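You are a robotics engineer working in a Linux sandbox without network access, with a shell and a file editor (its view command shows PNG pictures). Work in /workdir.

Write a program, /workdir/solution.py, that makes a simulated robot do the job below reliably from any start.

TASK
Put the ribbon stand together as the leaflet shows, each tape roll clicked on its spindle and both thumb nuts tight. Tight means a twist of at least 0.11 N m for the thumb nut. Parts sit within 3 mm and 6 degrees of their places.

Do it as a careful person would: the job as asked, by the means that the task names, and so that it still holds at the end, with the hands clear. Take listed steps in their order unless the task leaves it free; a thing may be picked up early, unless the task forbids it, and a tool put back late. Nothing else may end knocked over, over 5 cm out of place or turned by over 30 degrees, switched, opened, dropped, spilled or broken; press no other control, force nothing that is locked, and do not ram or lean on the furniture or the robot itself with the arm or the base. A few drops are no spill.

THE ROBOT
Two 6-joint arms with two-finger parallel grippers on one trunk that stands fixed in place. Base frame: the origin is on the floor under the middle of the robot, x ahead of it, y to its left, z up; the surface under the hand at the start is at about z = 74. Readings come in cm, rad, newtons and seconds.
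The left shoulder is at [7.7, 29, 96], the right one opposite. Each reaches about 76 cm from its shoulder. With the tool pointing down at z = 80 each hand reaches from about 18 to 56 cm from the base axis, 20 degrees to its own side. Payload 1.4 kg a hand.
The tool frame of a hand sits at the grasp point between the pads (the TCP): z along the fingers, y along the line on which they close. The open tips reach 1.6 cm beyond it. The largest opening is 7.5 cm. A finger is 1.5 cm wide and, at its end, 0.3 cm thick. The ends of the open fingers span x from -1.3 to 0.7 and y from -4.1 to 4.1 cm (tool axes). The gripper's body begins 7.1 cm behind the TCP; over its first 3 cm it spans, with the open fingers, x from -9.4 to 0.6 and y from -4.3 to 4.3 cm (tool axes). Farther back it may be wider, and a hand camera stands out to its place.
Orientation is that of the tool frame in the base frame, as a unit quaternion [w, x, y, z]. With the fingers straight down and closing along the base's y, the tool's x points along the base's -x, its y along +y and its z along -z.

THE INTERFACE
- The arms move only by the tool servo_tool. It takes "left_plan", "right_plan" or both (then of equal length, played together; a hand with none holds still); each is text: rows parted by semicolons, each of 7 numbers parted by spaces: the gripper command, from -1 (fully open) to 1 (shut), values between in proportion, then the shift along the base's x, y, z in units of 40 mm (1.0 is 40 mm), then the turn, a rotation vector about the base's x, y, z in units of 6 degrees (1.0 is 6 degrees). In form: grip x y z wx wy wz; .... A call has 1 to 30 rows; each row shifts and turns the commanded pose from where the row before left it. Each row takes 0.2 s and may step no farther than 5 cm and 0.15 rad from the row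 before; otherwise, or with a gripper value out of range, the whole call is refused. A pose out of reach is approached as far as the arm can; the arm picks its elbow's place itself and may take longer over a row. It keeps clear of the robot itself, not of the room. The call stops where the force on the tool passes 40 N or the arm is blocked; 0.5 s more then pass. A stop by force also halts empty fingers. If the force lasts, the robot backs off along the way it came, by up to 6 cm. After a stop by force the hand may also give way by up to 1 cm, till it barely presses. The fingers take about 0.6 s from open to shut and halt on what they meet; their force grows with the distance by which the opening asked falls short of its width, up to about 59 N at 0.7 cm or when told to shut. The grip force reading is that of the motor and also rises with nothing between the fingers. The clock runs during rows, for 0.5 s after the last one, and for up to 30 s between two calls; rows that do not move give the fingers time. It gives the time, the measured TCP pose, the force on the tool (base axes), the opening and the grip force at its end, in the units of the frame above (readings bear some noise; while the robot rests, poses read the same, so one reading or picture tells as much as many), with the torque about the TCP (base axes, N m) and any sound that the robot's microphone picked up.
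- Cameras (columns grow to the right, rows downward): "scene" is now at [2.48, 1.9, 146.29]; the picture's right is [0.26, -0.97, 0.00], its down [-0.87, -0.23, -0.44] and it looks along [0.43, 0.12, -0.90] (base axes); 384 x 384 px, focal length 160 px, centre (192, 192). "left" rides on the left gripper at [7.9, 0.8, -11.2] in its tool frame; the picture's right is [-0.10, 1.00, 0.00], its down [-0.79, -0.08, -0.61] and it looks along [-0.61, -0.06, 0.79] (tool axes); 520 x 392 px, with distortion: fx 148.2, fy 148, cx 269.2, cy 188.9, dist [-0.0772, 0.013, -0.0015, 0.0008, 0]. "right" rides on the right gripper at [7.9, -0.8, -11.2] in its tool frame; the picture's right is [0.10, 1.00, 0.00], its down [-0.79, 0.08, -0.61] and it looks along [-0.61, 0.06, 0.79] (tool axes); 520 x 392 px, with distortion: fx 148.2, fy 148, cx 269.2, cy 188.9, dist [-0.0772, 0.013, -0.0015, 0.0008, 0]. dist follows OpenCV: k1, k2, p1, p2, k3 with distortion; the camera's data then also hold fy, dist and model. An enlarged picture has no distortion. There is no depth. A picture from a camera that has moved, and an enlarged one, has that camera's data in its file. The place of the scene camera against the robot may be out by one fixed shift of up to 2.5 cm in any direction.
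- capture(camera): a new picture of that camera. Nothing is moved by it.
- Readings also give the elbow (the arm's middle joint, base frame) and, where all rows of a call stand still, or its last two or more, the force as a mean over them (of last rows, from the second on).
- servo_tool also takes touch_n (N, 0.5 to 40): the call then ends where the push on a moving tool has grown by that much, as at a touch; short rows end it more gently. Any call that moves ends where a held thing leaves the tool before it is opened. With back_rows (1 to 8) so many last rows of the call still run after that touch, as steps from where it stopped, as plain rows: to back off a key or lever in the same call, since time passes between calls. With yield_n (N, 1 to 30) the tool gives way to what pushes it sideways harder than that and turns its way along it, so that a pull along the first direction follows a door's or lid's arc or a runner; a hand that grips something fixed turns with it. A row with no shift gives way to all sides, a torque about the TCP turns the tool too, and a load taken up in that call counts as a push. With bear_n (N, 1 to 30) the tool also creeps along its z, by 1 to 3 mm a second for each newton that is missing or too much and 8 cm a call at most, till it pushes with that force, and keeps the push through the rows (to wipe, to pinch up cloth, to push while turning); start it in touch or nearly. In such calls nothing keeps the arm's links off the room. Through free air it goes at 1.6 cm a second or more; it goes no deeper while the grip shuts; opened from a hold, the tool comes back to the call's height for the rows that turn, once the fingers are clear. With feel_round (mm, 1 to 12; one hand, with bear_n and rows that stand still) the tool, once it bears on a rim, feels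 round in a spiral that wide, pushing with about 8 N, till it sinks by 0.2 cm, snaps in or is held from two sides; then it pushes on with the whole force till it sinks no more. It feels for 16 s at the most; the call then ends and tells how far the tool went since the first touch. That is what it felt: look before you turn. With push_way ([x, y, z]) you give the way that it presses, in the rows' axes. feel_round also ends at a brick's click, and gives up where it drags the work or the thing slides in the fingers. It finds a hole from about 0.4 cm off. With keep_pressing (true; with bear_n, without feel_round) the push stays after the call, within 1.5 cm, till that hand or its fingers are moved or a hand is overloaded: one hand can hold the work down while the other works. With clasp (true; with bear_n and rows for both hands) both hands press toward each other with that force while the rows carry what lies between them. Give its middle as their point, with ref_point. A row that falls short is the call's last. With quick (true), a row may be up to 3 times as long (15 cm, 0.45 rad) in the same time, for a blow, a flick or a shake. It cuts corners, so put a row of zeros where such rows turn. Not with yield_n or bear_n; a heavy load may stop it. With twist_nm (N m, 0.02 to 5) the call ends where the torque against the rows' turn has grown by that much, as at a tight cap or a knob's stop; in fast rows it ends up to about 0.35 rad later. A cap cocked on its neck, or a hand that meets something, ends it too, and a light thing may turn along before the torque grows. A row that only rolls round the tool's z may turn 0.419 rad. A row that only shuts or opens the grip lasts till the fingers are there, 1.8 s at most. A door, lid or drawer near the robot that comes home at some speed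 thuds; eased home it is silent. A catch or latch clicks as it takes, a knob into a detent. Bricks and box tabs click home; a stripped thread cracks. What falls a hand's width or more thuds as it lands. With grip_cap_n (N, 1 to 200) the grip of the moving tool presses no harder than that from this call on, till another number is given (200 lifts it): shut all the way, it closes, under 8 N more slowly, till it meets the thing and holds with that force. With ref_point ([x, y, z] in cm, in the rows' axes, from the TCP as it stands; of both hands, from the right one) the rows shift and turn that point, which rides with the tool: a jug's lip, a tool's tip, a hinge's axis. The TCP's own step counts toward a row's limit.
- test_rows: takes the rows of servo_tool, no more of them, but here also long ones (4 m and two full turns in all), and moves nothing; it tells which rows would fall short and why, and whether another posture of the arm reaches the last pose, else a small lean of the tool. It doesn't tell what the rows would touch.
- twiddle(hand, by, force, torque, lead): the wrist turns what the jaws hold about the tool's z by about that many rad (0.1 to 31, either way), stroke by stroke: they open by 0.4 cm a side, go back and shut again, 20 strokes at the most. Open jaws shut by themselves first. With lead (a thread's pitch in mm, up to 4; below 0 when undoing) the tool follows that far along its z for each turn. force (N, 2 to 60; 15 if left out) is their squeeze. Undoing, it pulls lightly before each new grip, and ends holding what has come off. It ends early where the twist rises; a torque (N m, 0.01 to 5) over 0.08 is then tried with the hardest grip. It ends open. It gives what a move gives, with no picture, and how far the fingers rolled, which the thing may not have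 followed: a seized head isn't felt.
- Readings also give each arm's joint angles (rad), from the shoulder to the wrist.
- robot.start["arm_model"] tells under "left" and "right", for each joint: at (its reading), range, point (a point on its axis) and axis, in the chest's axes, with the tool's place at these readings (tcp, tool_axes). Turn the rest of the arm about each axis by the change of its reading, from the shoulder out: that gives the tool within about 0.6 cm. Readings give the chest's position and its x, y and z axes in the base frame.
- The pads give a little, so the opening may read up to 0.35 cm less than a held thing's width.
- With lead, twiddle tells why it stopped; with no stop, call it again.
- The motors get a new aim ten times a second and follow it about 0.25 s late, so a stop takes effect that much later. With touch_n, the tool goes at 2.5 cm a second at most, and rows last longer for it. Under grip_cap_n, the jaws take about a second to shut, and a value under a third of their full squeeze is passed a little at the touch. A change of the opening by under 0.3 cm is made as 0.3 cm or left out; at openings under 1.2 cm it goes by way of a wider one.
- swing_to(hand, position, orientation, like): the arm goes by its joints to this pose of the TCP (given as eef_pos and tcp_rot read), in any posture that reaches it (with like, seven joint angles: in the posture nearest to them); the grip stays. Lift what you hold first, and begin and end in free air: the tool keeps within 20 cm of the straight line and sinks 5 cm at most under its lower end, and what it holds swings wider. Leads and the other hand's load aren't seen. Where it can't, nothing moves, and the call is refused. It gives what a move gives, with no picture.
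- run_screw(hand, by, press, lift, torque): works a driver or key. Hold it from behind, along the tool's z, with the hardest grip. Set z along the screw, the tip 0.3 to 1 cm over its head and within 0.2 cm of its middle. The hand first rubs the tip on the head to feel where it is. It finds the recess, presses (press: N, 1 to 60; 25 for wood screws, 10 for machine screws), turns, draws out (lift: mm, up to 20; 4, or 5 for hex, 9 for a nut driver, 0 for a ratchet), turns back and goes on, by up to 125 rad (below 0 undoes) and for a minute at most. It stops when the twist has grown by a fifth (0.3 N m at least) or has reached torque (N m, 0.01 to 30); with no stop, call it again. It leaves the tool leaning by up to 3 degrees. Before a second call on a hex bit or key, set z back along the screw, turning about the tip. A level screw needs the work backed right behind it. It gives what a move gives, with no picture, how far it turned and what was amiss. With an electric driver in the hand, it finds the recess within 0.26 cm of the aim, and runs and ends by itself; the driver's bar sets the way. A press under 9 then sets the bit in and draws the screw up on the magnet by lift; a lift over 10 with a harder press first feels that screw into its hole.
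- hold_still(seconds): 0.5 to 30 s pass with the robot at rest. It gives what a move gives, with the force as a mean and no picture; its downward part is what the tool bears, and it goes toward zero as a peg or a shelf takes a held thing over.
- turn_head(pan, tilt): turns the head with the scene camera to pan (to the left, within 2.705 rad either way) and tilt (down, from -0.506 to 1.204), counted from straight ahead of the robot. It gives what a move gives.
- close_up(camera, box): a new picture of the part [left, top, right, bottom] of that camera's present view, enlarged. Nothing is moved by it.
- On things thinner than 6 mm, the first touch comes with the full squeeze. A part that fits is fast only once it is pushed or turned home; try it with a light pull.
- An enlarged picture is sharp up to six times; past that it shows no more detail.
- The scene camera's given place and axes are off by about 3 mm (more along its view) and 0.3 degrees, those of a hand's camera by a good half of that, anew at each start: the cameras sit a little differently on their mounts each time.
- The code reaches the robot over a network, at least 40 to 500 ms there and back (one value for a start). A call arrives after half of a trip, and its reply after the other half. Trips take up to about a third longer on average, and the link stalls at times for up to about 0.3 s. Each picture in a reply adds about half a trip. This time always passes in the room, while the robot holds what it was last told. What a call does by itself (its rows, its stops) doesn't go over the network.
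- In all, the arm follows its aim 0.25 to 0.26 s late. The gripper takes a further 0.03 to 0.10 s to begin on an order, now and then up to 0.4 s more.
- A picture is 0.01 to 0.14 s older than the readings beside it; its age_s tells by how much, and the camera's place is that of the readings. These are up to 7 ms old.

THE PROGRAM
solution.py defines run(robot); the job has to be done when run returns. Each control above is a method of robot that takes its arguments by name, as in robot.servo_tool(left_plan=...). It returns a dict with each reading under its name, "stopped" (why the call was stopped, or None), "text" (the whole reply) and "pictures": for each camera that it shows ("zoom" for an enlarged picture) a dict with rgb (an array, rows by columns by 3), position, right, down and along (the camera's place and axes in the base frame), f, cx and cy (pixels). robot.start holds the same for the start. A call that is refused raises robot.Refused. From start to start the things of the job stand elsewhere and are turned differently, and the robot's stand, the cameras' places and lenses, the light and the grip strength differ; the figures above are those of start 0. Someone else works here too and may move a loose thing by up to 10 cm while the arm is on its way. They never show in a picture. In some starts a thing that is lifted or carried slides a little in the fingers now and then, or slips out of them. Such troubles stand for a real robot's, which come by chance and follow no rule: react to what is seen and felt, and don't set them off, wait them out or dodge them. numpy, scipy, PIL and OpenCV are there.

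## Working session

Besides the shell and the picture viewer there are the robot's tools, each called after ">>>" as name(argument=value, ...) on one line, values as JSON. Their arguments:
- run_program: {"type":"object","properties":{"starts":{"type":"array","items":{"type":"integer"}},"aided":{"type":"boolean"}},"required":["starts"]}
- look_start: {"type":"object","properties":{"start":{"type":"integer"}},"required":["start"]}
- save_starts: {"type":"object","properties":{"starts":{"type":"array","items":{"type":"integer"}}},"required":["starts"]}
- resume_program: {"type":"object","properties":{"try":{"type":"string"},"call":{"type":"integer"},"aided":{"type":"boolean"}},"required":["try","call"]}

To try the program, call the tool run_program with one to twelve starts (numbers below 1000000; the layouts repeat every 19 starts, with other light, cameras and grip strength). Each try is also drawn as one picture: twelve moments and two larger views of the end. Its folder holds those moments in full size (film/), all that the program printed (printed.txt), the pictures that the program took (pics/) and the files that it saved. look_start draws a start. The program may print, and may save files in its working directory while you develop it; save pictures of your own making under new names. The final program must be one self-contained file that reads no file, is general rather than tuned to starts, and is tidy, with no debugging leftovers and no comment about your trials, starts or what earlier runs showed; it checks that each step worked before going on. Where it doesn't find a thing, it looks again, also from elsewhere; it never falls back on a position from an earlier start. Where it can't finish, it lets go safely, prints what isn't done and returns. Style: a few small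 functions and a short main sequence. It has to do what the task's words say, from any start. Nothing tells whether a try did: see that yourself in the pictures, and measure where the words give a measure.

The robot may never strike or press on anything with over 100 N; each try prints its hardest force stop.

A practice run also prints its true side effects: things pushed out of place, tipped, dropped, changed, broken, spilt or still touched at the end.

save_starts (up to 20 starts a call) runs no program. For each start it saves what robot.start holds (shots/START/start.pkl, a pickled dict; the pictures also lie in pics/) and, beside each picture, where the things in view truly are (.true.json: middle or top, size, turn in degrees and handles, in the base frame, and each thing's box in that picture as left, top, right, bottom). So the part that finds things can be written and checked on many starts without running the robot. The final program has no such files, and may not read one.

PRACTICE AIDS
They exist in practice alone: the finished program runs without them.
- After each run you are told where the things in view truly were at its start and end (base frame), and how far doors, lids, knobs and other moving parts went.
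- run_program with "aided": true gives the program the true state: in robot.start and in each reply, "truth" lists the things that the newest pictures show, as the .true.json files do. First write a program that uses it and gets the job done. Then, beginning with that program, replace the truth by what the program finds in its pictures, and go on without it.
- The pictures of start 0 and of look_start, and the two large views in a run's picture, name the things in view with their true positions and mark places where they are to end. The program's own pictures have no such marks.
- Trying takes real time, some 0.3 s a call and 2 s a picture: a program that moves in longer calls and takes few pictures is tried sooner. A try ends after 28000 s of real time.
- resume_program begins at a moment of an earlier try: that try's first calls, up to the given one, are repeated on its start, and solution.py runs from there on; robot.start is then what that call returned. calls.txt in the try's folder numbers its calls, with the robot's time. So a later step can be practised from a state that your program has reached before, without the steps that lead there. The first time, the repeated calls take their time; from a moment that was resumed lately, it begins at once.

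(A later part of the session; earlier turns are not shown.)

```bash
cd /workdir && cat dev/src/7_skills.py
```

```text
# ---------------------------------------------------------------- picking and placing

HAND_DOUBT = np.repeat((0.35, 0.5), 3)


def look_at(arm, part, pose, margin=2.0):
    return arm.look(part.middle(pose), max(part.size() + margin, 5.5))


def locate(views, part, pose, slack, others=()):
    """Measures a standing part in the hand's pictures."""
    for wider in (1, 3):
        spread = doubt(pose, (views[0].pose, HAND_DOUBT * slack), on_table(part, pose, 0.5 * wider * slack, 2 * wider * slack))
        measured, share = fit(views, part, pose, spread, others)
        if share > 0.45:
            return measured
    part.lose()
    raise Failed(f"the {part.name} is not where it was")


def locate_with_host(views, part, pose, slack, others=()):
    """Measures a part by the whole that it rides on, and notes where that whole now stands."""
    whole = part.host or part
    measured = locate(views, whole, pose @ inv(part.pose) @ whole.pose, slack, others)
    whole.move_to(levelled(whole.pose, measured))
    return measured @ inv(whole.pose) @ part.pose


def sight(arm, part, pose, slack):
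    """Measures a part by its own edges alone."""
    around = [(prism, pose @ inv(part.pose) @ place) for prism, place in part.host.solids(part.host.pose)
              if not np.allclose(place, part.pose)] if part.host else []
    return locate([look_at(arm, part, pose)], part, pose, slack, around)


def check_hold(arm):
    if not arm.holds():
        raise Failed(f"the {arm.load.name} slipped out")


def pick(cell, arm, part, grip):
    tool, arm.width = best_turn(cell, arm, part, part.pose, grip, 3) @ grip, handling(part).width
    grip, arm.opening = inv(part.pose) @ tool, opening_for(arm.width)
    aslant = -tool[:2, Y] * tool[Z, Y] / (1 - tool[Z, Y] ** 2)  # the way down keeps the part between the fingers
    travel(cell, arm, shift(*(HOVER + 1) * np.r_[aslant, 1]) @ tool)
    views = [look_at(arm, part, part.pose, margin) for margin in ((2, 10) if part.host else (2,))]
    seen = locate_with_host(views, part, part.pose, 1)
    arm.lower(shift(*1.5 * np.r_[aslant, 1]) @ seen @ grip, 1.5, tolerance=0.5)
    seen = sight(arm, part, seen, 0.5)
    for height in (1.0, 0.5) if norm(aslant) > 0.2 else ():
        arm.lower(shift(*height * np.r_[aslant, 1]) @ seen @ grip, 0.5, tolerance=0.25)
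    if arm.lower(seen @ grip, 0.9, tolerance=0.25) > 0.5:
        raise Failed(f"the fingers don't get down to the {part.name}")
    hold = inv(arm.pose()) @ seen
    if abs(arm.grip(0) + 0.15 - arm.width) > 0.4:
        part.lose()
        raise Failed(f"the {part.name} is not between the fingers")
    arm.load, arm.hold = part, hold
    part.lose()


def side_views(cell, arm, whole, pose, point, others):
    """What the parked hand's camera sees of this point. The picture is aligned by a whole that stands at this pose."""
    view = cell.other(arm).look(point, 14)
    view.blinds += [*arm.fingers(), (GRIPPER_BODY, arm.pose())]
    measured, share = fit([view], whole, pose, doubt(pose, (view.pose, 1.5 * HAND_DOUBT)), others)
    view.pose = pose @ inv(measured) @ view.pose
    view.blinds += whole.solids(pose)
    return [view] if share > 0.5 else []


def measure_hold(arm, views, slack):
    """Measures how the held part sits between the fingers, where it may have slid down. Tells whether it was seen."""
    check_hold(arm)
    pose, pads, fits = arm.pose() @ arm.hold, arm.pose() @ shift(z=1), [(0.45, None)]
    for slid in np.arange(0, max(moved(pose, arm.load.cloud())[:, Z].max() - pads[Z, 3] + 0.4, 0.1), 0.6):
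        spreads = (0.4, 0.2, 0.4, 1.5, 8, 1.5) if slid else slack * np.array([0.25, 0.25, 0.25, 1.2, 3, 1.2])
        measured, share = fit(views, arm.load, shift(z=-slid) @ pose, doubt(shift(z=-slid) @ pose, (pads, spreads)))
        fits.append((share - 0.08 * (slid > 0), measured))
        if fits[-1][0] > 0.75:
            break
    measured = best(fits)[1]
    if measured is not None:
        arm.hold = inv(arm.pose()) @ measured
    return measured is not None


def let_go(arm, pose, host=None):
    part, arm.load = arm.load, None
    arm.relax()
    arm.grip(opening_for(arm.width) - 0.4)
    part.move_to(pose)
    part.ride_on(host)
    part.found = True
    arm.rise(HOVER)


def put_down(cell, arm, spot):
    part = arm.load
    spot = best_turn(cell, arm, part, spot, inv(arm.hold), 3)
    arm.rise(3)
    travel(cell, arm, shift(z=3.5) @ spot @ inv(arm.hold))
    seen = measure_hold(arm, [look_at(arm, part, arm.pose() @ arm.hold)], 1)
    arm.lower(shift(z=0.4) @ spot @ inv(arm.hold), 1.2)
    left = arm.lower(shift(z=-0.8) @ spot @ inv(arm.hold), 0.5, push=0.7)
    check_hold(arm)
    if seen and left > 2:
        raise Failed(f"something is in the way of the {part.name}")
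    let_go(arm, spot)


def aim(cell, arm, host, seat, host_pose, slack):
    """Measures the host and the held part in the same pictures, from both hands. Gives the host's pose."""
    check_hold(arm)
    part, held, whole = arm.load, arm.pose() @ arm.hold, host.host or host
    views = [look_at(arm, part, (held + host_pose @ seat) / 2, 1.5)]
    if slack == 1:
        views.append(arm.look(part.middle(host_pose @ seat), 14))
    seen = locate_with_host(views, host, host_pose, slack, part.solids(held))
    views[1:] = side_views(cell, arm, whole, seen @ inv(host.pose) @ whole.pose, held[:3, 3], part.solids(held))
    if not measure_hold(arm, views, slack):
        raise Failed(f"the {part.name} can't be seen in the hand")
    return seen


def sink(arm, tool, place):
    """Lowers the held part until the tool has this pose, and feels round where it catches. Tells whether it got there."""
    free, leeway = arm.lead()[Z], min(place.leeway, place.entry - 0.5)
    arm.lower(shift(z=place.entry - 0.1) @ tool, 0.35, tolerance=0.1, push=0.8)
    for radii in ((0.45, 0.45, 0.6), (0.6, 0.8, 1.0), ()):
        left = arm.lower(shift(z=-0.8) @ tool, 0.8, push=1.2) - 0.8
        check_hold(arm)
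        if left < leeway:
            return left > -0.5
        leeway = place.leeway
        for radius in radii:
            if arm.wiggle(tool, free - 0.6, radius) > 0.25:
                break
    return False


def insert(cell, arm, place):
    """Lowers the held part into its place. If it catches, aims anew, nearer or farther along the camera's line of sight."""
    host, entry = place.host, place.entry
    seat = inv(host.pose) @ best_turn(cell, arm, arm.load, host.pose @ place.pose, inv(arm.hold), entry + 1)
    arm.rise(3)
    travel(cell, arm, shift(z=entry + 2.5) @ host.pose @ seat @ inv(arm.hold))
    for farther in (0, -0.15, 0.15, -0.35, 0.35):
        seen = aim(cell, arm, host, seat, host.pose, 1)
        arm.lower(shift(z=entry + 0.6) @ seen @ seat @ inv(arm.hold), 0.6)
        tool = aim(cell, arm, host, seat, seen, 0.4) @ seat @ inv(arm.hold)
        ahead = arm.camera()[:2, Z]
        if sink(arm, shift(*farther * ahead / norm(ahead)) @ tool, place):
            return seat
        arm.relax()
        arm.glide(arm.inverse(shift(z=entry + 2.5) @ tool), 0.3)
    raise Failed(f"the {arm.load.name} does not go in")


def offset(cell, arm, part):
    """How far a part is from its place on its host, as both hands' cameras see it."""
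    host, views = part.host, [arm.look(part.middle(part.pose), radius) for radius in (max(part.size() + 1, 5.5), 14)]
    part.ride_on(None)
    spread = doubt(host.pose, (views[0].pose, HAND_DOUBT), on_table(host, host.pose, 0.3, 1))
    seen, _ = fit(views, host, host.pose, spread, part.solids(part.pose))
    pose = seen @ inv(host.pose) @ part.pose
    views[1:] = side_views(cell, arm, host, seen, part.middle(pose), part.solids(pose))
    measured, share = fit(views, part, pose, doubt(pose, (pose, np.repeat((0.35, 3.5), 3))), host.solids(seen))
    part.ride_on(host)
    return norm(part.middle(measured) - part.middle(pose)) if share > 0.35 else np.inf


def hold_out(cell, giver):
    """Holds the part upright in the air, where the other hand can take it in the usual way."""
    part, taker = giver.load, cell.other(giver)
    width, all_grips, turns, _ = handling(part)
    takes, balls = (turns[:, None] @ all_grips).reshape(-1, 4, 4), hand_balls(taker, opening_for(width))
    apart = cKDTree(hand_points(giver, inv(giver.hold), giver.width)).query(moved(takes, balls[:, :3]))[0]
    takes = takes[(apart - balls[:, 3]).min(1) > 0.8]
    x, y, z, yaw, lean = cell.random.uniform((30, -8, 88, 0, -15), (50, 8, 102, 360, 15), (5000, 5)).T
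    poses = shift(x, y, z) @ turn(Z, yaw) @ turn(X, lean)
    tools = poses @ inv(giver.hold)
    ratings = np.sqrt(reach(giver, tools) * reach(giver, tools @ shift(z=-8))) * ((giver.mirror @ tools)[:, Y, Z] > 0.5)
    ratings *= room(giver, giver.inverse(tools), hand_balls(giver, WIDE_OPEN), cell.obstacles(part)) > 3
    ratings[ratings > 0] *= rate(taker, part, poses[ratings > 0, None] @ takes, HOVER + 1).max(1, initial=0)
    if ratings.max() == 0:
        raise Failed(f"the {part.name} can't be handed over")
    giver.rise(3)
    travel(cell, giver, tools[ratings.argmax()])
    if not measure_hold(giver, [look_at(giver, part, giver.pose() @ giver.hold)], 2):
        raise Failed(f"the {part.name} can't be seen in the hand")
    part.pose, part.found = giver.pose() @ giver.hold, True


def raise_up(cell, part):
    """Takes a part that has fallen over and holds it out. Gives the arm."""
    def worth(rescue):
        part.rescue = rescue
        return min(access(cell, part), 0.15)

    try:
        part.rescue = max(RESCUES[part.kind], key=worth)
        giver, grip = best_grip(cell, part, [part.pose])
        pick(cell, giver, part, grip)
    finally:
        part.rescue = None
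    hold_out(cell, giver)
    return giver


def withdraw(cell, giver):
    giver.load = None
    giver.grip(opening_for(giver.width))
    giver.glide(giver.inverse(giver.pose() @ shift(z=-8)), 0.4)
    park(cell, giver)


def bring(cell, part, place):
    """Takes the part to its place, by way of the table if the grip has to be changed. Gives the arm, which still holds it."""
    for _ in range(4):
        if not (part.host or part).found or not (place.host.host or place.host).found:
            raise Failed(f"the {part.name} or its place was not found")
        fallen = part.pose[Z, Z] < 0.72 or access(cell, part) == 0
        giver = raise_up(cell, part) if fallen and part.kind in RESCUES else None
        arm, grip, spot = route(cell, part, place.host.pose @ place.pose, place.entry)
        pick(cell, arm, part, grip)
        if giver:
            withdraw(cell, giver)
        if spot is None:
            return arm, insert(cell, arm, place)
        put_down(cell, arm, spot)
    raise Failed(f"there is no way for the {part.name} to its place")


def fit_in(cell, part, place):
    arm, seat = bring(cell, part, place)
    let_go(arm, place.host.pose @ seat, place.host)
    if offset(cell, arm, part) > 0.8:
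        part.lose()
        raise Failed(f"the {part.name} is not in its place")


def click_on(cell, roll, spindle):
    """Presses a tape roll on a spindle in the tray. From then on the two are one part, a reel."""
    snaps = cell.link.snaps
    arm, seat = bring(cell, roll, Place(spindle, shift(z=0.25), 2.05, 1.0))
    if cell.link.snaps == snaps and arm.pose()[Z, Z] > -0.96:  # a leaning hand would shove the tray away
        let_go(arm, spindle.pose @ seat, cell.tray)
        arm, grip = best_grip(cell, roll, [roll.pose])
        pick(cell, arm, roll, grip)
    start = arm.pose()
    while cell.link.snaps == snaps and arm.lead()[Z] > -10 and norm(between(start, arm.pose())[:2]) < 1.2:
        if arm.nudge((0, 0, -0.7 - cell.variety, 0, 0, 0))["stopped"]:
            break
    log("pressed", arm.lead(), arm.reading("force"))  #DEV
    let_go(arm, spindle.pose @ seat, cell.tray)
    if cell.link.snaps == snaps:
        raise Failed(f"the {roll.name} did not click")
    roll.kind = "reel"
    spindle.ride_on(None)


# ---------------------------------------------------------------- the thumb nuts

SWEEP = 95
NUT_GRIP = HANDLING["nut"].grips[0]


def stroke_poses(arm, posts):
    """Poses of the tool from the start to the end of a clockwise stroke on a nut at each of these posts."""
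    shoulder = (arm.mirror @ np.r_[LINKS[0][0], 1])[:2]
    outward = np.degrees(np.arctan2(*(posts[..., :2, 3] - shoulder).T[::-1]))
    return shift(*posts[..., :3, 3].T)[..., None, :, :] @ turn(Z, outward[..., None] + np.linspace(SWEEP, -SWEEP, 5)) @ NUT_GRIP


def stroke_ratings(cell, nuts):
    return np.array([reach(arm, shift(z=1) @ stroke_poses(arm, nuts)).min(-1) for arm in cell.arms])


def roll_tool(arm, angle, rows, **options):
    return arm.play([np.r_[0, 0, 0, arm.read_pose()[:3, Z] * angle / rows]] * rows, **options)


def tighten(cell, nut):
    """Runs the nut down stroke by stroke, and ends with a slow turn until the twist rises."""
    arm = cell.arms[stroke_ratings(cell, nut.pose).argmax()]
    arm.opening, seen, snug = 4.4, nut.pose, False
    travel(cell, arm, shift(z=HOVER) @ stroke_poses(arm, seen)[0])
    seen = locate_with_host([look_at(arm, nut, seen, margin) for margin in (2, 10)], nut, seen, 1)
    arm.lower(stroke_poses(arm, seen)[0], 1.2, tolerance=0.3)
    for stroke in range(20):
        seen = sight(arm, nut, seen, 0.5) if stroke % 4 == 0 else seen
        start = stroke_poses(arm, seen)[0]
        arm.settle(start, 0.15)
        if abs(arm.grip(0) - 2.85) > 0.4:
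            raise Failed(f"the {nut.name} is not between the fingers")
        if stroke == 0:
            arm.nudge((0, 0, -0.5, 0, 0, 0))
        reply = roll_tool(arm, 68, 24, twist_nm=0.3) if snug else roll_tool(arm, 2 * SWEEP, 9, twist_nm=0.1)
        arm.grip(4.4)
        if snug and reply["stopped"]:
            return arm.rise(HOVER)
        snug = bool(reply["stopped"])
        seen = shift(z=0 if snug else -0.05) @ seen
        roll_tool(arm, between(start, arm.pose())[5] % -360, 9)
    raise Failed(f"the {nut.name} does not get tight")


# ---------------------------------------------------------------- the base

def outline(part, pose):
    return covered(moved(pose, CLOUDS[part.kind]))


def base_ratings(cell, poses, places):
    """For each pose of the base: how well the nuts can be turned there, and how many parts would need a second grip."""
    nuts = np.min([stroke_ratings(cell, poses @ places[nut].pose).max(0) for nut in cell.nuts], 0)
    regrips = np.zeros(len(poses))
    for part in (*cell.cheeks, cell.bar):
        direct = rate_grips(cell, part, part.pose[None], 3) * rate_grips(cell, part, poses[nuts > 0] @ places[part].pose, 3)
        regrips[nuts > 0] += 1.5 * (1 - direct.max((1, 2))) ** 3
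    return nuts, regrips


def base_site(cell, places):
    """The pose for the base that lets the arms do the job with the least carrying, and the cells that it sweeps on its way."""
    base = cell.base
    x, y, yaw = np.mgrid[30:52:1.0, -12:26:1.5, -90:91:10].reshape(3, -1)
    poses = np.r_[base.pose[None], shift(x, y, TABLE) @ turn(Z, heading(base.pose) + yaw)]
    free = cell.table & ~grown(outline(cell.tray, cell.tray.pose), 2.0) & (GRID[..., X] > 24) | outline(base, base.pose)
    poses = poses[free[tuple(np.moveaxis(cells(moved(poses, thinned(CLOUDS["base"], 2))), -1, 0))].all(1)]
    nuts, costs = base_ratings(cell, poses, places)
    steps = np.array([between(base.pose, pose) for pose in poses])
    carried = (rate_grips(cell, base, base.pose[None], 2) * rate_grips(cell, base, poses, 2)).max((1, 2))
    costs += np.where(nuts > 0.3, 2 * (1 - nuts), 100) + np.where(carried > 0.1, 1 - carried, 100) * steps.any(1) + \
        1.0 * (norm(steps, axis=1) > 0.01) + 0.03 * norm(steps[:, :2], axis=1) + 0.015 * abs(steps[:, 5])
    sites, post = [], shift(POSTS[0], ROW)
    for k in np.argsort(costs)[:300]:
        way = [shift(*(base.pose @ post + share * (poses[k] - base.pose) @ post)[:3, 3]) @
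               turn(Z, heading(base.pose) + share * steps[k, 5]) @ inv(post) for share in np.linspace(0, 1, 5)]
        swept = np.any([outline(base, pose) for pose in way], 0)
        near = grown(swept, 1.2 if k else 0)
        blockers = [part for part in cell.on_table()[2:] if near[tuple(cells(moved(part.pose, CLOUDS[part.kind])).T)].any()]
        sites.append((costs[k] + len(blockers) + 100 * (swept & ~grown(free, 1.2)).any(), poses[k], swept, blockers))
    cell.note = min(site[0] for site in sites)  #DEV
    return min(sites, key=lambda site: site[0])[1:]


def carry_base(cell, site):
    """Lifts the base by its middle post, just clear of the table, and sets it down at the site."""
    arm, grip = best_grip(cell, cell.base, [cell.base.pose, site])
    pick(cell, arm, cell.base, grip)
    tools = [arm.pose(), shift(z=(arm.pose() @ arm.hold - site)[Z, 3]) @ site @ inv(arm.hold)]
    whole = between(*tools)
    count = int(max(norm(whole[:2]) / 2.5, abs(whole[5]) / 7)) + 1
    for share in np.r_[0, 0, 0, np.linspace(0, 1, count + 1), 1]:
        arm.nudge(between(arm.pose(), shift(z=1.6) @ stepped(tools[0], share * whole)))
        check_hold(arm)
    for _ in range(20):
        if arm.lead()[Z] < 0.3:
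            break
        arm.nudge(np.r_[0.4 * between(arm.pose(), tools[1])[:2] - 0.15 * arm.lead()[:2], -0.7, -0.15 * arm.lead()[3:]])
    log("base down", arm.lead(), arm.reading("force"), between(arm.pose(), tools[1]))  #DEV
    let_go(arm, site)


def site_base(cell, places):
    """Brings the base within reach of the arms, if it isn't."""
    for moves in range(12):
        site, swept, blockers = base_site(cell, places)
        if np.allclose(site, cell.base.pose):
            return
        for part in blockers:
            arm, grip, spot = route(cell, part, (site if places[part].host is cell.base else places[part].host.pose) @ places[part].pose,
                                    places[part].entry, grown(swept, 1.5))
            pick(cell, arm, part, grip)
            put_down(cell, arm, spot)
        carry_base(cell, site)
        take_stock(cell)
        if base_ratings(cell, cell.base.pose[None], places)[0] > 0.3:
            return
    raise Failed("the base can't be brought within reach")
```

```bash
cd /workdir && cat dev/src/8_main.py dev/src/6_cell.py
```

```text
# ---------------------------------------------------------------- the job

def leaflet(cell):
    """Each part's place on the base, in the leaflet's order, and the heights above it at which it enters and may be let go."""
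    places = {cheek: (shift(x, ROW, PLATE) @ turn(Z, 90), 1.2, 0.5) for cheek, x in zip(cell.cheeks, SLOTS)}
    places[cell.bar] = shift(SLOTS[1], ROW - 5.6, PLATE + 2.25), 2.05, 0.5
    for roll, x in zip(cell.rolls, SLOTS):
        places[roll] = shift(x + 1.8, ROW + 1.3, PLATE + 3.95) @ turn(Y, 90) @ shift(z=-0.9), 3.6, 0.6
    for pair, z in ((cell.spools[:2], PLATE), (cell.rings, PLATE + 2.2), (cell.spools[2:], PLATE + 3.0)):
        places.update({part: (shift(x, ROW, z), POST_TOP - z, 1.0) for part, x in zip(pair, POSTS)})
    places.update({nut: (shift(x, ROW, POST_TOP - 0.35), 0.35, 0.25) for nut, x in zip(cell.nuts, POSTS)})
    return {part: Place(cell.base, *place) for part, place in places.items()}


def on_its_post(nut, place):
    local = inv(place.host.pose @ place.pose) @ nut.pose
    return nut.found and norm(local[:3, 3] / (1, 1, 2)) < 0.5 and local[Z, Z] > 0.97


def install(cell, part, place):
    if part.kind == "roll":
        click_on(cell, part, cell.spindles[cell.rolls.index(part)])
    if part.kind == "nut" and on_its_post(part, place):
        part.ride_on(cell.base)
    if part.host is not cell.base:
        fit_in(cell, part, place)
    if part.kind == "nut":
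        tighten(cell, part)


def set_aside(cell, arm):
    """Puts down what the hand holds: in its usual way, else tilted so that it tips over, else as it hangs in the fingers."""
    part = arm.load
    tilts = turn(Y, (25, 45, 90, 105)) if part.kind in DISCS else turn(X, (90, -90, 135, -135))
    for rest in (*handling(part).rests, *map(part.resting, (*tilts, pointing_down() @ arm.hold))):
        poses = spots(cell, part, [rest], 200)
        tools = shift(z=0.5) @ poses[:, None] @ handling(part).turns @ inv(arm.hold)
        ratings = cell.varied(rate(arm, part, tools, 3, cell.obstacles(None)).max(1))
        if ratings.any():
            return put_down(cell, arm, poses[ratings.argmax()])
    raise Failed(f"there is no room for the {part.name}")


def free_hands(cell):
    for arm in cell.arms:
        if arm.load and arm.holds():
            arm.load.lose()
        elif arm.load:
            arm.load.pose, arm.load.found, arm.load = arm.pose() @ arm.hold, False, None
        if not arm.load and not parked(arm):
            arm.grip(max(arm.opening, arm.reading("grip_width") + 1.4))
            arm.rise(HOVER)
    for arm in cell.arms:
        if arm.load:
            set_aside(cell, arm)


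def recover(cell):
    """Frees the hands after a failure and finds out where everything is."""
    free_hands(cell)
    if cell.table is not None:
        take_stock(cell)


def retire(cell):
    """Takes the hands clear of the work, empty."""
    free_hands(cell)
    for arm in cell.arms:
        park(cell, arm)


def persist(cell, step, *arguments):
    """Does a step, and tries it again in other ways if it fails. Tells whether it got done."""
    for attempt in range(14):
        try:
            cell.variety = (0, 0.35, 0.7, 0.9)[attempt % 4]
            if attempt:
                recover(cell)
            step(cell, *arguments)
            return True
        except Exception as failure:
            print(f"Setback: {failure}.")
            log("FAILED", failure, "" if isinstance(failure, Failed) else "CRASH " + _tb.format_exc())  #DEV
    return False


def run(robot):
    cell = Cell(robot)
    places = leaflet(cell)
    left = list(places)
    if persist(cell, calibrate) and persist(cell, take_stock) and persist(cell, site_base, places):
        while left and persist(cell, install, left[0], places[left[0]]):
            left.pop(0)
    persist(cell, retire)
    print(f"Not done: {', '.join(part.name for part in left)}." if left else "The ribbon stand is put together.")


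# ---------------------------------------------------------------- what the robot knows of the table

PLATE_POINTS = np.mgrid[4:16.1:1.0, -60:60:0.7, 79.3:85.4:1.0].reshape(3, -1).T
ANY_HEADING = shift(z=TABLE) @ turn(Z, np.arange(0, 360, 8))


class Cell:
    """The arms, the parts of the job, and the room that they have."""

    def __init__(self, robot):
        self.link, self.random, self.variety = Link(robot), np.random.default_rng(0), 0.0
        self.arms = [Arm(self.link, side) for side in ("left", "right")]
        self.head_error, self.fixed, self.table = np.eye(4), PLATE_POINTS, None
        self.base, self.tray = Part("base", "base", "blue"), Part("tray", "tray", "wood")
        self.cheeks = self.in_tray("cheek", "yellow", [shift(x, 8.25, TRAY_TOP) @ turn(Z, 90) for x in (-5.3, -1.1, 3.1)])
        self.bar, = self.in_tray("bar", "black", [shift(-0.1, -1.25, 1.0)])
        self.spindles = self.in_tray("spindle", "white", [shift(x, -6.05, TRAY_TOP) for x in (-4.15, 3.35)])
        self.rings = self.in_tray("ring", "black", [shift(x, -12.05, 2.6) for x in (-4.15, 3.35)])
        self.rolls = [Part(f"{colour} roll", "roll", colour) for colour in ("red", "green")]
        self.spools = [Part(f"{name} spool", "spool", name.replace("gold", "yellow")) for name in ("pink", "gold", "purple", "teal")]
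        self.nuts = [Part(f"nut {number}", "nut", "red") for number in (1, 2)]

    def in_tray(self, kind, colour, poses):
        parts = [Part(f"{kind} {number + 1}", kind, colour) for number in range(len(poses))]
        for part, pose in zip(parts, poses):
            part.pose = pose
            part.ride_on(self.tray)
        return parts

    def other(self, arm):
        return self.arms[1 - self.arms.index(arm)]

    def on_table(self):
        """The parts that ride on no other."""
        parts = [self.base, self.tray, *self.rolls, *self.spools, *self.nuts, *self.cheeks, self.bar, *self.rings]
        return [part for part in parts if not part.host]

    def known(self):
        return [part for top in self.on_table() if top.found for part in (top, *top.riders)]

    def clouds(self, but):
        return [moved(part.pose, CLOUDS[part.kind]) for part in self.known() if part is not but]

    def obstacles(self, but):
        """All that is in a hand's way, but for one part. A hand that holds out a part for the other one is among it."""
        givers = [hand_points(arm, arm.pose(), arm.width) for arm in self.arms if arm.load and arm.load.found]
        return cKDTree(np.vstack([self.fixed, *self.clouds(but), *givers]))

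    def footprints(self, but):
        return np.any([covered(cloud) for cloud in self.clouds(but)], 0)

    def varied(self, ratings):
        """The ratings, jumbled after a failure so that the next try goes another way."""
        return ratings * self.random.uniform(1 - self.variety, 1, ratings.shape)

    def survey(self):
        for arm in self.arms:
            park(self, arm)
        whole = self.link.call("capture", camera="scene")["pictures"]["scene"]
        tiles = [self.link.zoom("scene", camera_pose(whole), (x, y, TABLE), 19) for x in (30, 60) for y in (-20, 8, 36)]
        return Survey([View(picture, self.head_error @ camera_pose(picture)) for picture in (whole, *tiles)])


def vantages(cell, arm, point):
    """Poses of the tool from which the hand's camera has this point in full view."""
    low, high = (25, point[Y] - 30, 89, -70, -10), (58, point[Y] + 30, 96, 70, 35)
    x, y, z, yaw, pitch = cell.random.uniform(low, high, (5000, 5)).T
    tools = shift(x, y, z) @ turn(Z, yaw + (-30 if arm.side == "left" else 30)) @ pointing_down(pitch)
    across, down, ahead, _ = (inv(tools @ arm.eye) @ np.r_[point, 1]).T
    tools = tools[(abs(across) < 0.55 * ahead) & (abs(down / ahead + 0.45) < 0.25) & (ahead < 36) & (reach(arm, tools) > 0.6)]
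    return tools[room(arm, arm.inverse(tools), hand_balls(arm, WIDE_OPEN), cell.obstacles(None)) > 2.9]


def viewpoints(cell, arm, point, count):
    """Unlike postures from which to look at a point."""
    tools = vantages(cell, arm, point)
    joints, chosen = arm.inverse(tools) * (2, 1, 1, 1, 1, 0.4), [0]
    for _ in range(min(count, len(tools))):
        chosen.append(norm(joints[:, None] - joints[chosen], axis=2).min(1).argmax())
    return [tools[k] for k in sorted(chosen[1:], key=lambda k: joints[k, 5])]


def adjust(cell, sightings):
    """Finds the base's pose and the arms' joint offsets and camera mounts that best explain the sightings of the base."""
    start = cell.base.pose

    def misses(values):
        cell.base.pose = start @ shift(*values[:2]) @ turn(Z, values[2])
        for arm, own in zip(cell.arms, values[3:].reshape(2, 12)):
            arm.offsets, arm.mount = own[:6], screw(own[6:])
        errors = [between(cell.base.pose, arm.correction(joints) @ camera @ arm.mount @ seen) for arm, joints, camera, seen in sightings]
        return np.r_[np.ravel(np.divide(errors, np.repeat((0.12, 0.3), 3))), values / np.r_[2, 2, 2, np.tile([1.5] * 6 + [0.18] * 6, 2)]]

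    return misses(least_squares(misses, np.zeros(27), loss="soft_l1").x)[:-27].reshape(-1, 6)


def calibrate(cell):
    """Measures the errors of both arms and of the head's camera by looking at the base."""
    cell.link.call("turn_head", pan=0.05, tilt=1.1)
    survey, base, sightings = cell.survey(), cell.base, []
    pose = survey.find(base, ANY_HEADING, slack=1.2)
    if pose is None:
        raise Failed("the base was not found")
    from_head, _ = fit(survey.views[1:], base, pose, doubt(pose, (survey.views[0].pose, (1.5, 1.5, 1.5, 0, 0, 0)), on_table(base, pose, 0, 1)))
    base.pose, base.found = pose, True
    survey.claim(base)
    cell.fixed = np.vstack([PLATE_POINTS, survey.strangers()])
    for arm in cell.arms:
        for number, tool in enumerate(viewpoints(cell, arm, base.pose[:3, 3], 5)):
            travel(cell, arm, tool)
            view, wide = arm.look(base.pose[:3, 3], 17), 1.0 if number < 2 else 0.5
            spread = doubt(base.pose, (view.pose, wide * np.repeat((1.5, 3.0), 3)))
            measured, share = fit([view], base, base.pose, spread)
            if share > 0.5:
                sightings.append((arm, arm.read_joints(), inv(arm.correction(arm.read_joints())) @ view.pose @ inv(arm.mount),
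                                  inv(view.pose) @ measured))
                errors = adjust(cell, sightings)
        if sum(sighting[0] is arm for sighting in sightings) < 3 or np.median(abs(errors)) > 1.5:
            raise Failed(f"the {arm.side} hand's views of the base don't agree")
    cell.head_error = base.pose @ inv(from_head) @ cell.head_error
    cell.note = errors  #DEV


def take_stock(cell):
    """Checks where all the parts on the table are, and looks for those that are not where they were."""
    survey, first = cell.survey(), cell.table is None
    for part in cell.on_table():
        pose, share = survey.check(part, part.pose) if part.found else (None, 0)
        part.found = share > 0.55
        if part.found:
            part.move_to(pose)
            survey.claim(part)
    for part in cell.on_table():
        if not part.found and (first or part in (cell.base, cell.tray)):
            search(survey, part)
    if first:
        cell.table, cell.fixed = survey.table_top(), np.vstack([PLATE_POINTS, survey.strangers()])
    for part in cell.on_table():
        if not part.found:
            hunt(cell, survey, part)


def search(survey, part):
    """Looks in the head's pictures for a part that stands upright on the table."""
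    pose = survey.find(part, ANY_HEADING[:1 if len(handling(part).turns) > 1 else None])
    if pose is not None:
        part.move_to(pose)
        part.found = True
        survey.claim(part)


def viewer(cell, point):
    return max(cell.arms, key=lambda arm: len(vantages(cell, arm, point)))


def inspect(cell, part, point):
    """Looks at a point from several sides, and notes the part's pose if one explains at least two of the pictures."""
    arm, glimpses, guesses = viewer(cell, point), [], [(1.4, part.pose)]
    for tool in viewpoints(cell, arm, point, 4):
        travel(cell, arm, tool)
        wide = arm.look(point, 30)
        glimpse = Glimpse(Survey([wide]), part, cell)
        spots = [spot for patch in glimpse.nearest(point)[:1] if norm((spot := glimpse.behind(patch, point[Z])) - point) < 8]
        for spot in spots:
            glimpses.append(Glimpse(Survey([wide, arm.look(spot, 1.3 * part.size() + 2)]), part, cell))
            guesses += [guess for patch in glimpses[-1].nearest(spot)[:1] for guess in glimpses[-1].guesses(patch)]
            point = point if best(guesses) is guesses[0] else part.middle(best(guesses)[1])
    weighed = [ranked(glimpse.weigh(pose, 0.7) for glimpse in glimpses) for _, pose in guesses]
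    fits = max(weighed, key=lambda fits: sum(max(quality, 0.8) for quality, _ in fits))
    recognised(glimpses, part, fits)  #DEV
    if sum(quality for quality, _ in fits[:2]) > 2.9:
        part.move_to(fits[0][1])
        part.found = True


def leads(cell, survey, part):
    """Where a lost part may be: where it was last, and at the patches of its colour in the head's and then the hands' pictures."""
    def on_top(point):
        known = np.vstack([*cell.clouds(part), np.r_[point[:2], TABLE]])
        return np.r_[point[:2], known[norm(known[:, :2] - point[:2], axis=1) < 1.5, Z].max() + 1]

    last = part.middle(part.pose)
    if last[Z] > TABLE - 1:
        yield on_top(last)
    yield from (on_top(GRID[patch].mean(0)) for patch in Glimpse(survey, part, cell).nearest(last)[:4])
    for point in sorted(np.mgrid[22:46:23, -20:31:25, TABLE:TABLE + 1].reshape(3, -1).T, key=lambda point: norm(point - last)):
        arm = viewer(cell, point)
        for tool in viewpoints(cell, arm, point, 1):
            travel(cell, arm, tool)
            yield from (GRID[patch].mean(0) for patch in Glimpse(Survey([arm.look(point, 30)]), part, cell).nearest(point)[:2])


def hunt(cell, survey, part):
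    """Looks from close by for a lost part, in any attitude."""
    tried = []
    for point in leads(cell, survey, part):
        if all(norm(point - other) > 3 for other in tried):
            tried.append(point)
            inspect(cell, part, point)
        if part.found:
            break
```

```bash
cd /workdir && cat dev/src/5_plan.py dev/src/3_robot.py
```

```text
# ---------------------------------------------------------------- choosing grips and ways

Handling = namedtuple("Handling", "width grips turns rests")
Place = namedtuple("Place", "host pose entry leeway")
PITCHES = (0, 10, 20, 30, 38, 45, 50, 54, -12, -24)
ROUND, ONE_WAY = turn(Z, np.arange(0, 360, 15)), np.eye(4)[None]
HOVER, PARKING = 4.0, shift(22, -50, 100) @ turn(Z, 12) @ pointing_down()


def grips(points, yaws=(0,), pitches=PITCHES):
    """Poses of the tool in a part's frame that have the middle of the pads at these points."""
    return np.array([shift(*point) @ turn(Z, yaw) @ pointing_down(pitch) @ shift(-0.1, 0, -1.0)
                     for point in points for yaw in yaws for pitch in pitches])


def edgewise(width, thickness, places):
    """The handling of a plate that lies on either face, by its edges. A place is its x, its z and the tool's yaw."""
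    poses = [shift(x, 0, z) @ turn(X, face) @ grips([(0, 0, 0.65 - thickness / 2)], (yaw,), (0, 10, 20, 30, -12))
             for x, z, yaw in places for face in (90, -90)]
    return Handling(width, np.vstack(poses), ONE_WAY, [])


def facewise(thickness, points):
    """The handling of a plate that leans or stands on its head, by its faces and from any side."""
    return Handling(thickness, grips([(x, 0, z) for x, z in points], (0, 180), range(0, 360, 20)), ONE_WAY, [])


def sidewise(width, height):
    """The handlings of a disc that has tipped over, the one that brings it nearest to upright first."""
    return [Handling(width, grips([(0, 0, height)], pitches=[pitch]), ROUND, []) for pitch in (*range(45, 151, 15), *range(225, 301, 15))]


HANDLING = {
    "base": Handling(1.0, grips([(POSTS[0], ROW, 4.6)], (90, -90), PITCHES[:5]), ONE_WAY, [np.eye(4)]),
    "tray": Handling(0.0, None, ONE_WAY, [np.eye(4)]),
    "cheek": Handling(1.0, grips([(0.3, 0, 2.5)], (0, 180)), ONE_WAY, [shift(z=1.2)]),
    "bar": Handling(0.6, grips([(-1.8, 0, 2.4), (1.8, 0, 2.4)]), ROUND[::12], [np.eye(4)]),
    "roll": Handling(5.8, grips([(0, 0, 1.15)]), ROUND, [np.eye(4)]),
    "reel": Handling(5.8, grips([(0, 0, 0.95)], pitches=(30, 45, 50, 65, 78, 90, 102, 115, 130, -60, -70, -80, -90, -102, -115, -135)), ROUND,
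                     [shift(z=2.9) @ turn(Y, 90) @ shift(z=-0.95)]),
    "spool": Handling(5.7, grips([(0, 0, 1.3)]), ROUND, [np.eye(4)]),
    "ring": Handling(4.0, grips([(0, 0, 0.75)]), ROUND, [np.eye(4)]),
    "nut": Handling(2.9, grips([(0, 0, 1.05)]), ROUND, [np.eye(4)]),
}
RESCUES = {
    "cheek": [edgewise(4.3, 1.0, [(-5.6, 2.15, 0), (-5.6, 2.15, 180)]),
              edgewise(6.3, 1.0, [(x, 1.95, yaw) for x in (0.3, 2.3) for yaw in (0, 180)]),
              facewise(1.0, [(-5.6, 2.6), (-5.6, 0.9), (3.6, 2.6), (3.6, 0.9), (0.3, 4.0), (0, 0)])],
    "bar": [edgewise(3.0, 0.6, [(1.8, 1.5, 0), (-1.8, 1.5, 180)]), edgewise(3.0, 0.6, [(1.8, 1.5, 180), (-1.8, 1.5, 0)]),
            facewise(0.6, [(-4.2, 2.0), (-1.8, 0.8), (1.8, 0.8), (4.2, 2.0)])],
    "roll": sidewise(5.8, 0.95),
    "spool": sidewise(5.7, 1.1),
    "ring": sidewise(4.0, 0.4),
    "nut": sidewise(2.9, 0.75),
}


def handling(part):
    return part.rescue or HANDLING[part.kind]


def opening_for(width):
    return min(width + 1.8, WIDE_OPEN)


def hand_balls(arm, opening):
    """Balls that cover the camera, its line of sight, the gripper's body and the fingers: middles in the tool frame, radii."""
    balls = [(8.1, arm.eye[Y, 3], -11.4, 1.8), (4, 0, -12.5, 1.2), (6.3, 0, -8.3, 0.3), (5, 0, -6, 0.1), (-4.4, 0, -13, 3.3)]
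    balls += [(x, y, -8.6, 2.2) for x in (-7.6, -4.4, -1.2) for y in (-2.7, 0, 2.7)]
    for share in (0, 0.05, 0.11, 0.18, 0.26, 0.36, 0.48, 0.62, 0.8, 1):
        z, radius = 1.4 - 8 * share, 0.2 + share
        balls += [(x, side * (opening / 2 + radius), z, radius) for side in (-1, 1)
                  for x in (0.7 - radius, 1.06 * z - 2.2 + 1.4 * radius)]
    return np.array(balls)


def hand_points(arm, tool, opening):
    """Points all over the hand at this pose."""
    balls, sides = np.delete(hand_balls(arm, opening), (2, 3), 0), np.vstack([np.eye(3), -np.eye(3)])
    return moved(tool, (balls[:, None, :3] + balls[:, None, 3:] * sides).reshape(-1, 3))


def room(arm, joints, balls, obstacles, floor=TABLE):
    """How far the hand and the wrist stay from the obstacles, the floor and the guard zone round the robot's plate."""
    wrist = moved(arm.forward(joints, 4, shift(z=7.4)), np.array([(0, 0, 0), (-6.5, 0, 0), (0, 0, -7.4)]))
    points = np.concatenate([moved(arm.forward(joints), balls[:, :3]), wrist], -2)
    distances = np.minimum(obstacles.query(points, distance_upper_bound=7)[0], points[..., Z] - floor)
    as_read = moved(arm.forward(joints - arm.offsets), balls[4:, :3])
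    guard = norm((as_read[..., ::2] - PLATE_POINTS[-1, ::2]).clip(0), axis=-1) - balls[4:, 3] - 0.8
    return np.minimum((distances - np.r_[balls[:, 3], 4.0, 4.5, 4.5]).min(-1), guard.min(-1))


def reach(arm, tools):
    """From 0 for poses of the tool at or beyond a joint's limit to 1 for those well within all, with the elbow well bent."""
    joints = arm.inverse(tools)
    within = np.clip((np.minimum(joints - LIMITS[0], LIMITS[1] - joints).min(-1) - 2) / 14, 0, 1)
    return np.sqrt(within) * np.clip((joints[..., ELBOW] - 27) / 28, 0, 1)


def rate(arm, part, tools, lift, obstacles=None):
    """From 0 to 1, how well the arm can hold the part with the tool at these poses, and lift it from there."""
    ratings = np.where(tools[..., Z, Z] < -0.57, (1 - 1.5 * (1 + tools[..., Z, Z])) * (1 - abs(tools[..., Z, Y])), 0)
    for height in (0, lift):
        ratings[ratings > 0] *= np.sqrt(reach(arm, shift(z=height) @ tools[ratings > 0]))
    if obstacles:
        joints = arm.inverse(shift(z=0.4) @ tools[ratings > 0])
        ratings[ratings > 0] *= np.sqrt(np.clip(room(arm, joints, hand_balls(arm, opening_for(handling(part).width)), obstacles) - 0.25, 0, 1.2) / 1.2)
    return ratings


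def rate_grips(cell, part, poses, lift, obstacles=None, usable=True):
    """The rating for each pose of the part, each arm and each usable grip, at the best of the part's like turns."""
    _, all_grips, turns, _ = handling(part)
    ratings = np.zeros((len(poses), 2, len(all_grips)))
    for k, (arm, some) in enumerate(zip(cell.arms, np.broadcast_to(usable, ratings.shape[1:]))):
        tools = poses[:, None, None] @ turns[:, None] @ all_grips[some]
        ratings[:, k, some] = rate(arm, part, tools, lift, obstacles).max(1) * (arm.load is None)
    return ratings


def access(cell, part):
    """The rating of the best grip on the part where it is."""
    return rate_grips(cell, part, shift(z=cell.variety) @ part.pose[None], 3, cell.obstacles(part)).max()


def best_turn(cell, arm, part, pose, grip, lift):
    """Of the poses that are the same as this one for the part, the one that suits this grip best."""
    poses = pose @ handling(part).turns
    for height in (0, 0.5, 1.0):
        ratings = rate(arm, part, shift(z=height) @ poses @ grip, lift, cell.obstacles(part))
        if ratings.max() > 0:
            return poses[np.argmax(cell.varied(ratings))]
    raise Failed(f"the {arm.side} hand can't get there with the {part.name}")


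def best_grip(cell, part, poses):
    """The arm and the grip that serve best at all these poses of the part."""
    ratings = cell.varied(rate_grips(cell, part, shift(z=cell.variety) @ np.array(poses), 2, cell.obstacles(part)).prod(0))
    if ratings.max() == 0:
        raise Failed(f"no hand can get at the {part.name}")
    arm, grip = np.unravel_index(ratings.argmax(), ratings.shape)
    return cell.arms[arm], handling(part).grips[grip]


def spots(cell, part, rests, count, keep_out=False):
    """Some poses in which the part could rest on the table, clear of all else."""
    free = cell.table & ~grown(cell.footprints(part) | keep_out, 1.5) & (GRID[..., X] > 24) & (abs(GRID[..., Y] - 5) < 45)
    poses = shift(*cell.random.choice(GRID[free], 8 * count)[:, :2].T, TABLE) @ \
        turn(Z, cell.random.uniform(0, 360, 8 * count)) @ cell.random.choice(rests, 8 * count)
    inside = free[tuple(np.moveaxis(cells(moved(poses, thinned(part.cloud(), 1.5))), -1, 0))].all(1)
    return poses[inside][:count]


def route(cell, part, goal, entry, keep_out=None):
    """Chooses an arm and a grip, and a spot for a change of grip if no one grip serves from here to the goal."""
    obstacles, spot = cell.obstacles(part), None
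    here = cell.varied(rate_grips(cell, part, shift(z=cell.variety) @ part.pose[None], 3, obstacles)[0])
    there = rate_grips(cell, part, goal[None], entry + 1, obstacles)[0]
    ratings = here * there
    if ratings.max() < 0.12 or keep_out is not None:
        poses = spots(cell, part, handling(part).rests, 400, False if keep_out is None else keep_out)
        first = here * rate_grips(cell, part, poses, 3, obstacles, here > 0.5 * here.max())
        order = np.argsort(-first.max((1, 2)))[:150]
        poses, first = poses[order], first[order]
        second = (there * rate_grips(cell, part, poses, 3, obstacles, there > 0.5 * there.max())).max((1, 2))
        worth = first.max((1, 2)) * (second + 0.001)
        if len(poses) and (keep_out is not None or 0.7 * worth.max() > ratings.max()):
            spot, ratings = poses[worth.argmax()], first[worth.argmax()]
    if ratings.max() == 0:
        raise Failed(f"no hand can get at the {part.name}")
    arm, grip = np.unravel_index(ratings.argmax(), ratings.shape)
    cell.note = here.max(), there.max(), ratings.max(), None if spot is None else second[worth.argmax()]  #DEV
    return cell.arms[arm], handling(part).grips[grip], spot


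def travel(cell, arm, goal):
    """Takes the tool to the goal: up as far as needed, across, and down."""
    if not cell.other(arm).load:
        park(cell, cell.other(arm))
    cross(cell, arm, goal)


def parked(arm):
    return norm(between(arm.pose(), arm.mirror @ PARKING @ arm.mirror)[:3]) < 5


def park(cell, arm):
    if not parked(arm):
        cross(cell, arm, arm.mirror @ PARKING @ arm.mirror)


def cross(cell, arm, goal):
    balls, obstacles, ways = hand_balls(arm, opening_for(arm.width) if arm.load else arm.opening), cell.obstacles(arm.load), []
    if arm.load:
        balls = np.vstack([balls, [(*point, 0.3) for point in moved(arm.hold, thinned(arm.load.cloud(), 1.2))]])
    for level in np.arange(TABLE + 6, TABLE + 30, 1.5):
        ends = [arm.inverse(shift(z=max(level - pose[Z, 3], 0)) @ pose) for pose in (arm.pose(), goal)]
        ways.append((min(room(arm, np.linspace(*ends, 40), balls, obstacles, TABLE + 1.5).min(), 1.6) - 0.02 * level, ends))
    for joints in (*best(ways)[1], arm.inverse(goal)):
        if abs(joints - arm.joints()).max() > 1.5:
            arm.glide(joints)
    if norm(between(arm.pose(), goal)[:3]) > 10:
        raise Failed(f"the {arm.side} arm can't get through")


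# ---------------------------------------------------------------- the robot

LINKS = (((6, -30, 96), Z), ((2, 0, 0), Y), ((0, 0, 26.4), Y), ((-6, 0, 24.5), Y), ((0, 0, 7.4), X), ((0, 0, 0), Y))
TOOL = shift(4.4, 16.63, 0) @ turn(X, -90)
LIMITS = np.array([(-147, -87, 25, -88, 2, -118), (171, 118, 174, 88, 177, 118)])
FINGER = Prism([(0.75, 1.65), (-0.5, 1.65), (-8.4, -7), (0.75, -7)], -0.6, 0.6, UPRIGHT)
GRIPPER_BODY = Prism(rectangle(5, 4.3) - (4.4, 0), -20, -7)
ELBOW, WIDE_OPEN = 2, 7.5
SLACK = np.array([1.0, 1.0, 20, 2.5, 2.5, 2.5])
AT_EASE = np.repeat((-0.3, -0.75), 3), (0.3, 0.3, 6, 0.75, 0.75, 0.75)


class Link:
    """The line to the robot, with its latest readings."""

    def __init__(self, robot):
        self.robot, self.readings, self.snaps = robot, dict(robot.start), 0

    def call(self, name, **arguments):
        reply = getattr(self.robot, name)(**arguments)
        self.readings.update(reply)
        self.snaps += "snap" in str(reply.get("heard"))
        return reply

    def zoom(self, camera, eye, point, radius):
        """An enlarged picture of the ball round a point, from a camera that stands at the pose eye."""
        lens, local = self.robot.start["pictures"][camera], inv(eye) @ np.r_[point, 1]
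        scale, size = lens["f"] / max(local[2], 1), np.array(lens["rgb"].shape[1::-1])
        half = np.clip(scale * radius, 32, size.min() / 2) * size / size.min()
        bent = np.polyval([*lens.get("dist", (0, 0))[1::-1], 1], min(norm(scale * local[:2] / lens["f"]), 2) ** 2)
        middle = np.clip((lens["cx"], lens["cy"]) + scale * bent * local[:2], half, size - half)
        box = [int(value) for value in (*(middle - half), *(middle + half))]
        return self.call("close_up", camera=camera, box=box)["pictures"]["zoom"]


class Arm:
    """One arm. Its poses are true ones: the readings, corrected by the measured joint offsets and camera mount."""

    def __init__(self, link, side):
        self.link, self.side, self.opening = link, side, WIDE_OPEN
        self.mirror = np.diag([1, -1 if side == "left" else 1, 1, 1])
        self.offsets, self.mount, self.load, self.hold, self.width = np.zeros(6), np.eye(4), None, np.eye(4), 0.0
        self.command = self.read_pose()
        self.eye = inv(self.command) @ camera_pose(link.robot.start["pictures"][side])

    def reading(self, name):
        return np.array(self.link.readings[f"{self.side}_{name}"], float)

    def read_joints(self):
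        return np.degrees(np.delete(self.reading("joint angles"), 2))

    def read_pose(self):
        pose = shift(*self.reading("eef_pos"))
        pose[:3, :3] = Rotation.from_quat(np.roll(self.reading("tcp_rot"), -1)).as_matrix()
        return pose

    def joints(self):
        return self.read_joints() + self.offsets

    def correction(self, read_joints):
        return self.forward(read_joints + self.offsets) @ inv(self.forward(read_joints))

    def pose(self):
        return self.correction(self.read_joints()) @ self.read_pose()

    def lead(self):
        """How far the commanded pose is ahead of the tool. The arm is soft and pushes in proportion."""
        return between(self.read_pose(), self.command)

    def forward(self, joints, links=6, end=TOOL):
        pose = np.eye(4)
        for k, (place, axis) in enumerate(LINKS[:links]):
            pose = pose @ shift(*place) @ turn(axis, joints[..., k])
        return self.mirror @ pose @ end @ self.mirror

    def inverse(self, pose):
        """The joint angles for this pose of the tool. Beyond its reach the arm points that way, nearly straight."""
        wrist = shift(-6, 30, -96) @ self.mirror @ pose @ self.mirror @ inv(TOOL)
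        pan = np.arctan2(wrist[..., 1, 3], wrist[..., 0, 3])
        wrist = turn(Z, -np.degrees(pan)) @ wrist
        slope = np.arctan2(wrist[..., 0, 1], wrist[..., 2, 1]) % (2 * np.pi)
        out, up = wrist[..., 0, 3] - 2 - 7.4 * np.sin(slope), wrist[..., 2, 3] - 7.4 * np.cos(slope)
        upper, fore = 26.4, np.hypot(6, 24.5)
        bend = np.arccos(np.clip((out ** 2 + up ** 2 - upper ** 2 - fore ** 2) / (2 * upper * fore), -1, 0.983))
        shoulder = np.arctan2(out, up) - np.arctan2(fore * np.sin(bend), upper + fore * np.cos(bend))
        elbow = bend + np.arctan2(6, 24.5)
        swing, roll = np.arccos(np.clip(wrist[..., 1, 1], -1, 1)), np.arctan2(wrist[..., 1, 0], -wrist[..., 1, 2])
        return np.degrees(np.stack([pan, shoulder, elbow, slope - shoulder - elbow, swing, roll], -1))

    def camera(self):
        return self.pose() @ self.eye @ self.mount

    def fingers(self):
        return [(FINGER, self.pose() @ shift(y=side * (self.reading("grip_width") / 2 + 0.55))) for side in (-1, 1)]

    def look(self, point, radius):
        picture = self.link.zoom(self.side, self.camera(), point, radius)
        return View(picture, self.correction(self.read_joints()) @ camera_pose(picture) @ self.mount, self.fingers())

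    def play(self, steps, **options):
        """Plays steps of shift and rotation vector. Gives the last reply."""
        grip = 1 - 2 * self.opening / WIDE_OPEN
        rows = [" ".join(f"{value:.5f}" for value in (grip, *step[:3] / 4, *step[3:] / 6)) for step in steps]
        for first in range(0, len(rows), 30):
            reply = self.link.call("servo_tool", **{f"{self.side}_plan": ";".join(rows[first:first + 30])}, **options)
            cut_short = reply["stopped"] or "out of reach" in reply["text"]
            self.command = self.read_pose() if cut_short else reduce(stepped, steps[first:first + 30], self.command)
            if reply["stopped"]:
                break
        if self.read_joints()[ELBOW] < 55:
            self.come_to_rest()
        return reply

    def come_to_rest(self):
        for _ in range(4):
            joints = self.read_joints()
            self.link.call("hold_still", seconds=0.5)
            if abs(self.read_joints() - joints).max() < 0.3:
                break

    def glide(self, joints, pace=1.0):
        """Goes through free air to these joint angles. A stretched arm is hard to control, so the elbow stays bent."""
        joints = joints + max(42 - joints[ELBOW], 0) * np.array([0, -0.5, 1, -0.5, 0, 0])
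        start, end = self.read_joints(), np.clip(joints - self.offsets, *LIMITS)
        for count in range(1 + int(abs(end - start)[ELBOW] / 7), 200):
            shares = np.linspace(0, 1, count + 1)[:, None]
            poses = self.forward(start + (end - start) * (shares - 0.07 * np.sin(2 * np.pi * shares)))
            steps = np.array([between(a, b) for a, b in zip(poses, poses[1:])])
            if (norm(steps.reshape(-1, 2, 3), axis=2) < np.array([4.5, 8.4]) * pace).all():
                break
        if self.play(steps)["stopped"]:
            raise Failed(f"the {self.side} arm was stopped on its way")
        self.command = self.read_pose()

    def rise(self, height, pace=0.4):
        self.glide(self.inverse(shift(z=height) @ self.pose()), pace)

    def nudge(self, step, **options):
        """Moves by a short shift and rotation vector. Gives the reply."""
        step = (np.reshape(step, (2, 3)) @ self.correction(self.read_joints())[:3, :3]).ravel()
        count = int(max(norm(step[:3]) / 1.5, norm(step[3:]) / 4)) + 1
        return self.play([step / count] * count, **options)

    def steer(self, error):
        """A step that works off this error against the joints' friction, but never pushes hard sideways."""
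        lead = self.lead()
        return np.clip(lead + 0.75 * error + 0.05 * np.sign(error) * (abs(error) > 0.07), -SLACK, SLACK) - lead

    def relax(self):
        """Stops pushing on what the tool touches."""
        excess = self.lead() - np.clip(self.lead(), *AT_EASE)
        if norm(excess) > 0.15:
            self.nudge(-excess)

    def settle(self, goal, tolerance):
        """Brings the tool to a nearby pose in free air."""
        for _ in range(6):
            error = between(self.pose(), goal)
            if norm(error / (1, 1, 3, 8, 8, 8)) < tolerance:
                break
            self.nudge(self.steer(error))

    def lower(self, goal, stride, tolerance=np.inf, push=1.5):
        """Goes down to the goal, or till the tool trails its command by push. Gives the height left above the goal."""
        free, waits = max(self.lead()[Z], 0), 0
        for _ in range(24):
            error, behind = between(self.pose(), goal), free - self.lead()[Z]
            if error[Z] > -0.1 or behind > push:
                break
            waits = waits + 1 if waits < 3 and norm(error[:2]) > tolerance else 0
            step = self.steer(error)
            step[Z] = -0.02 if waits else max(error[Z] - 0.5 * max(behind - 0.5, 0), -stride)
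            reply = self.nudge(step)
            if reply["stopped"] or "would meet" in reply["text"]:
                return -error[Z]
        if behind > 0.8:
            self.relax()
        return -error[Z]

    def wiggle(self, goal, lead, radius):
        """Presses down with this lead and feels round the goal in a spiral. Gives how far the tool sank."""
        start, centre, angles = self.pose(), self.steer(between(self.pose(), goal)), np.linspace(0, 4 * np.pi, 14)
        centre[Z] = lead - self.lead()[Z]
        radii = radius * np.minimum(1, (4 * np.pi - angles) / 7)
        path = centre + np.c_[radii * np.cos(angles), radii * np.sin(angles), np.zeros((14, 4))]
        self.play(np.diff(path, axis=0, prepend=0))
        return (start - self.pose())[Z, 3]

    def holds(self):
        return abs(self.reading("grip_width") - self.width) < 0.5 * self.width

    def grip(self, opening, **options):
        """Moves the fingers. Gives the width they stop at."""
        self.opening = min(opening, WIDE_OPEN)
        self.play(np.zeros((1, 6)), **options)
        return float(self.reading("grip_width"))
```

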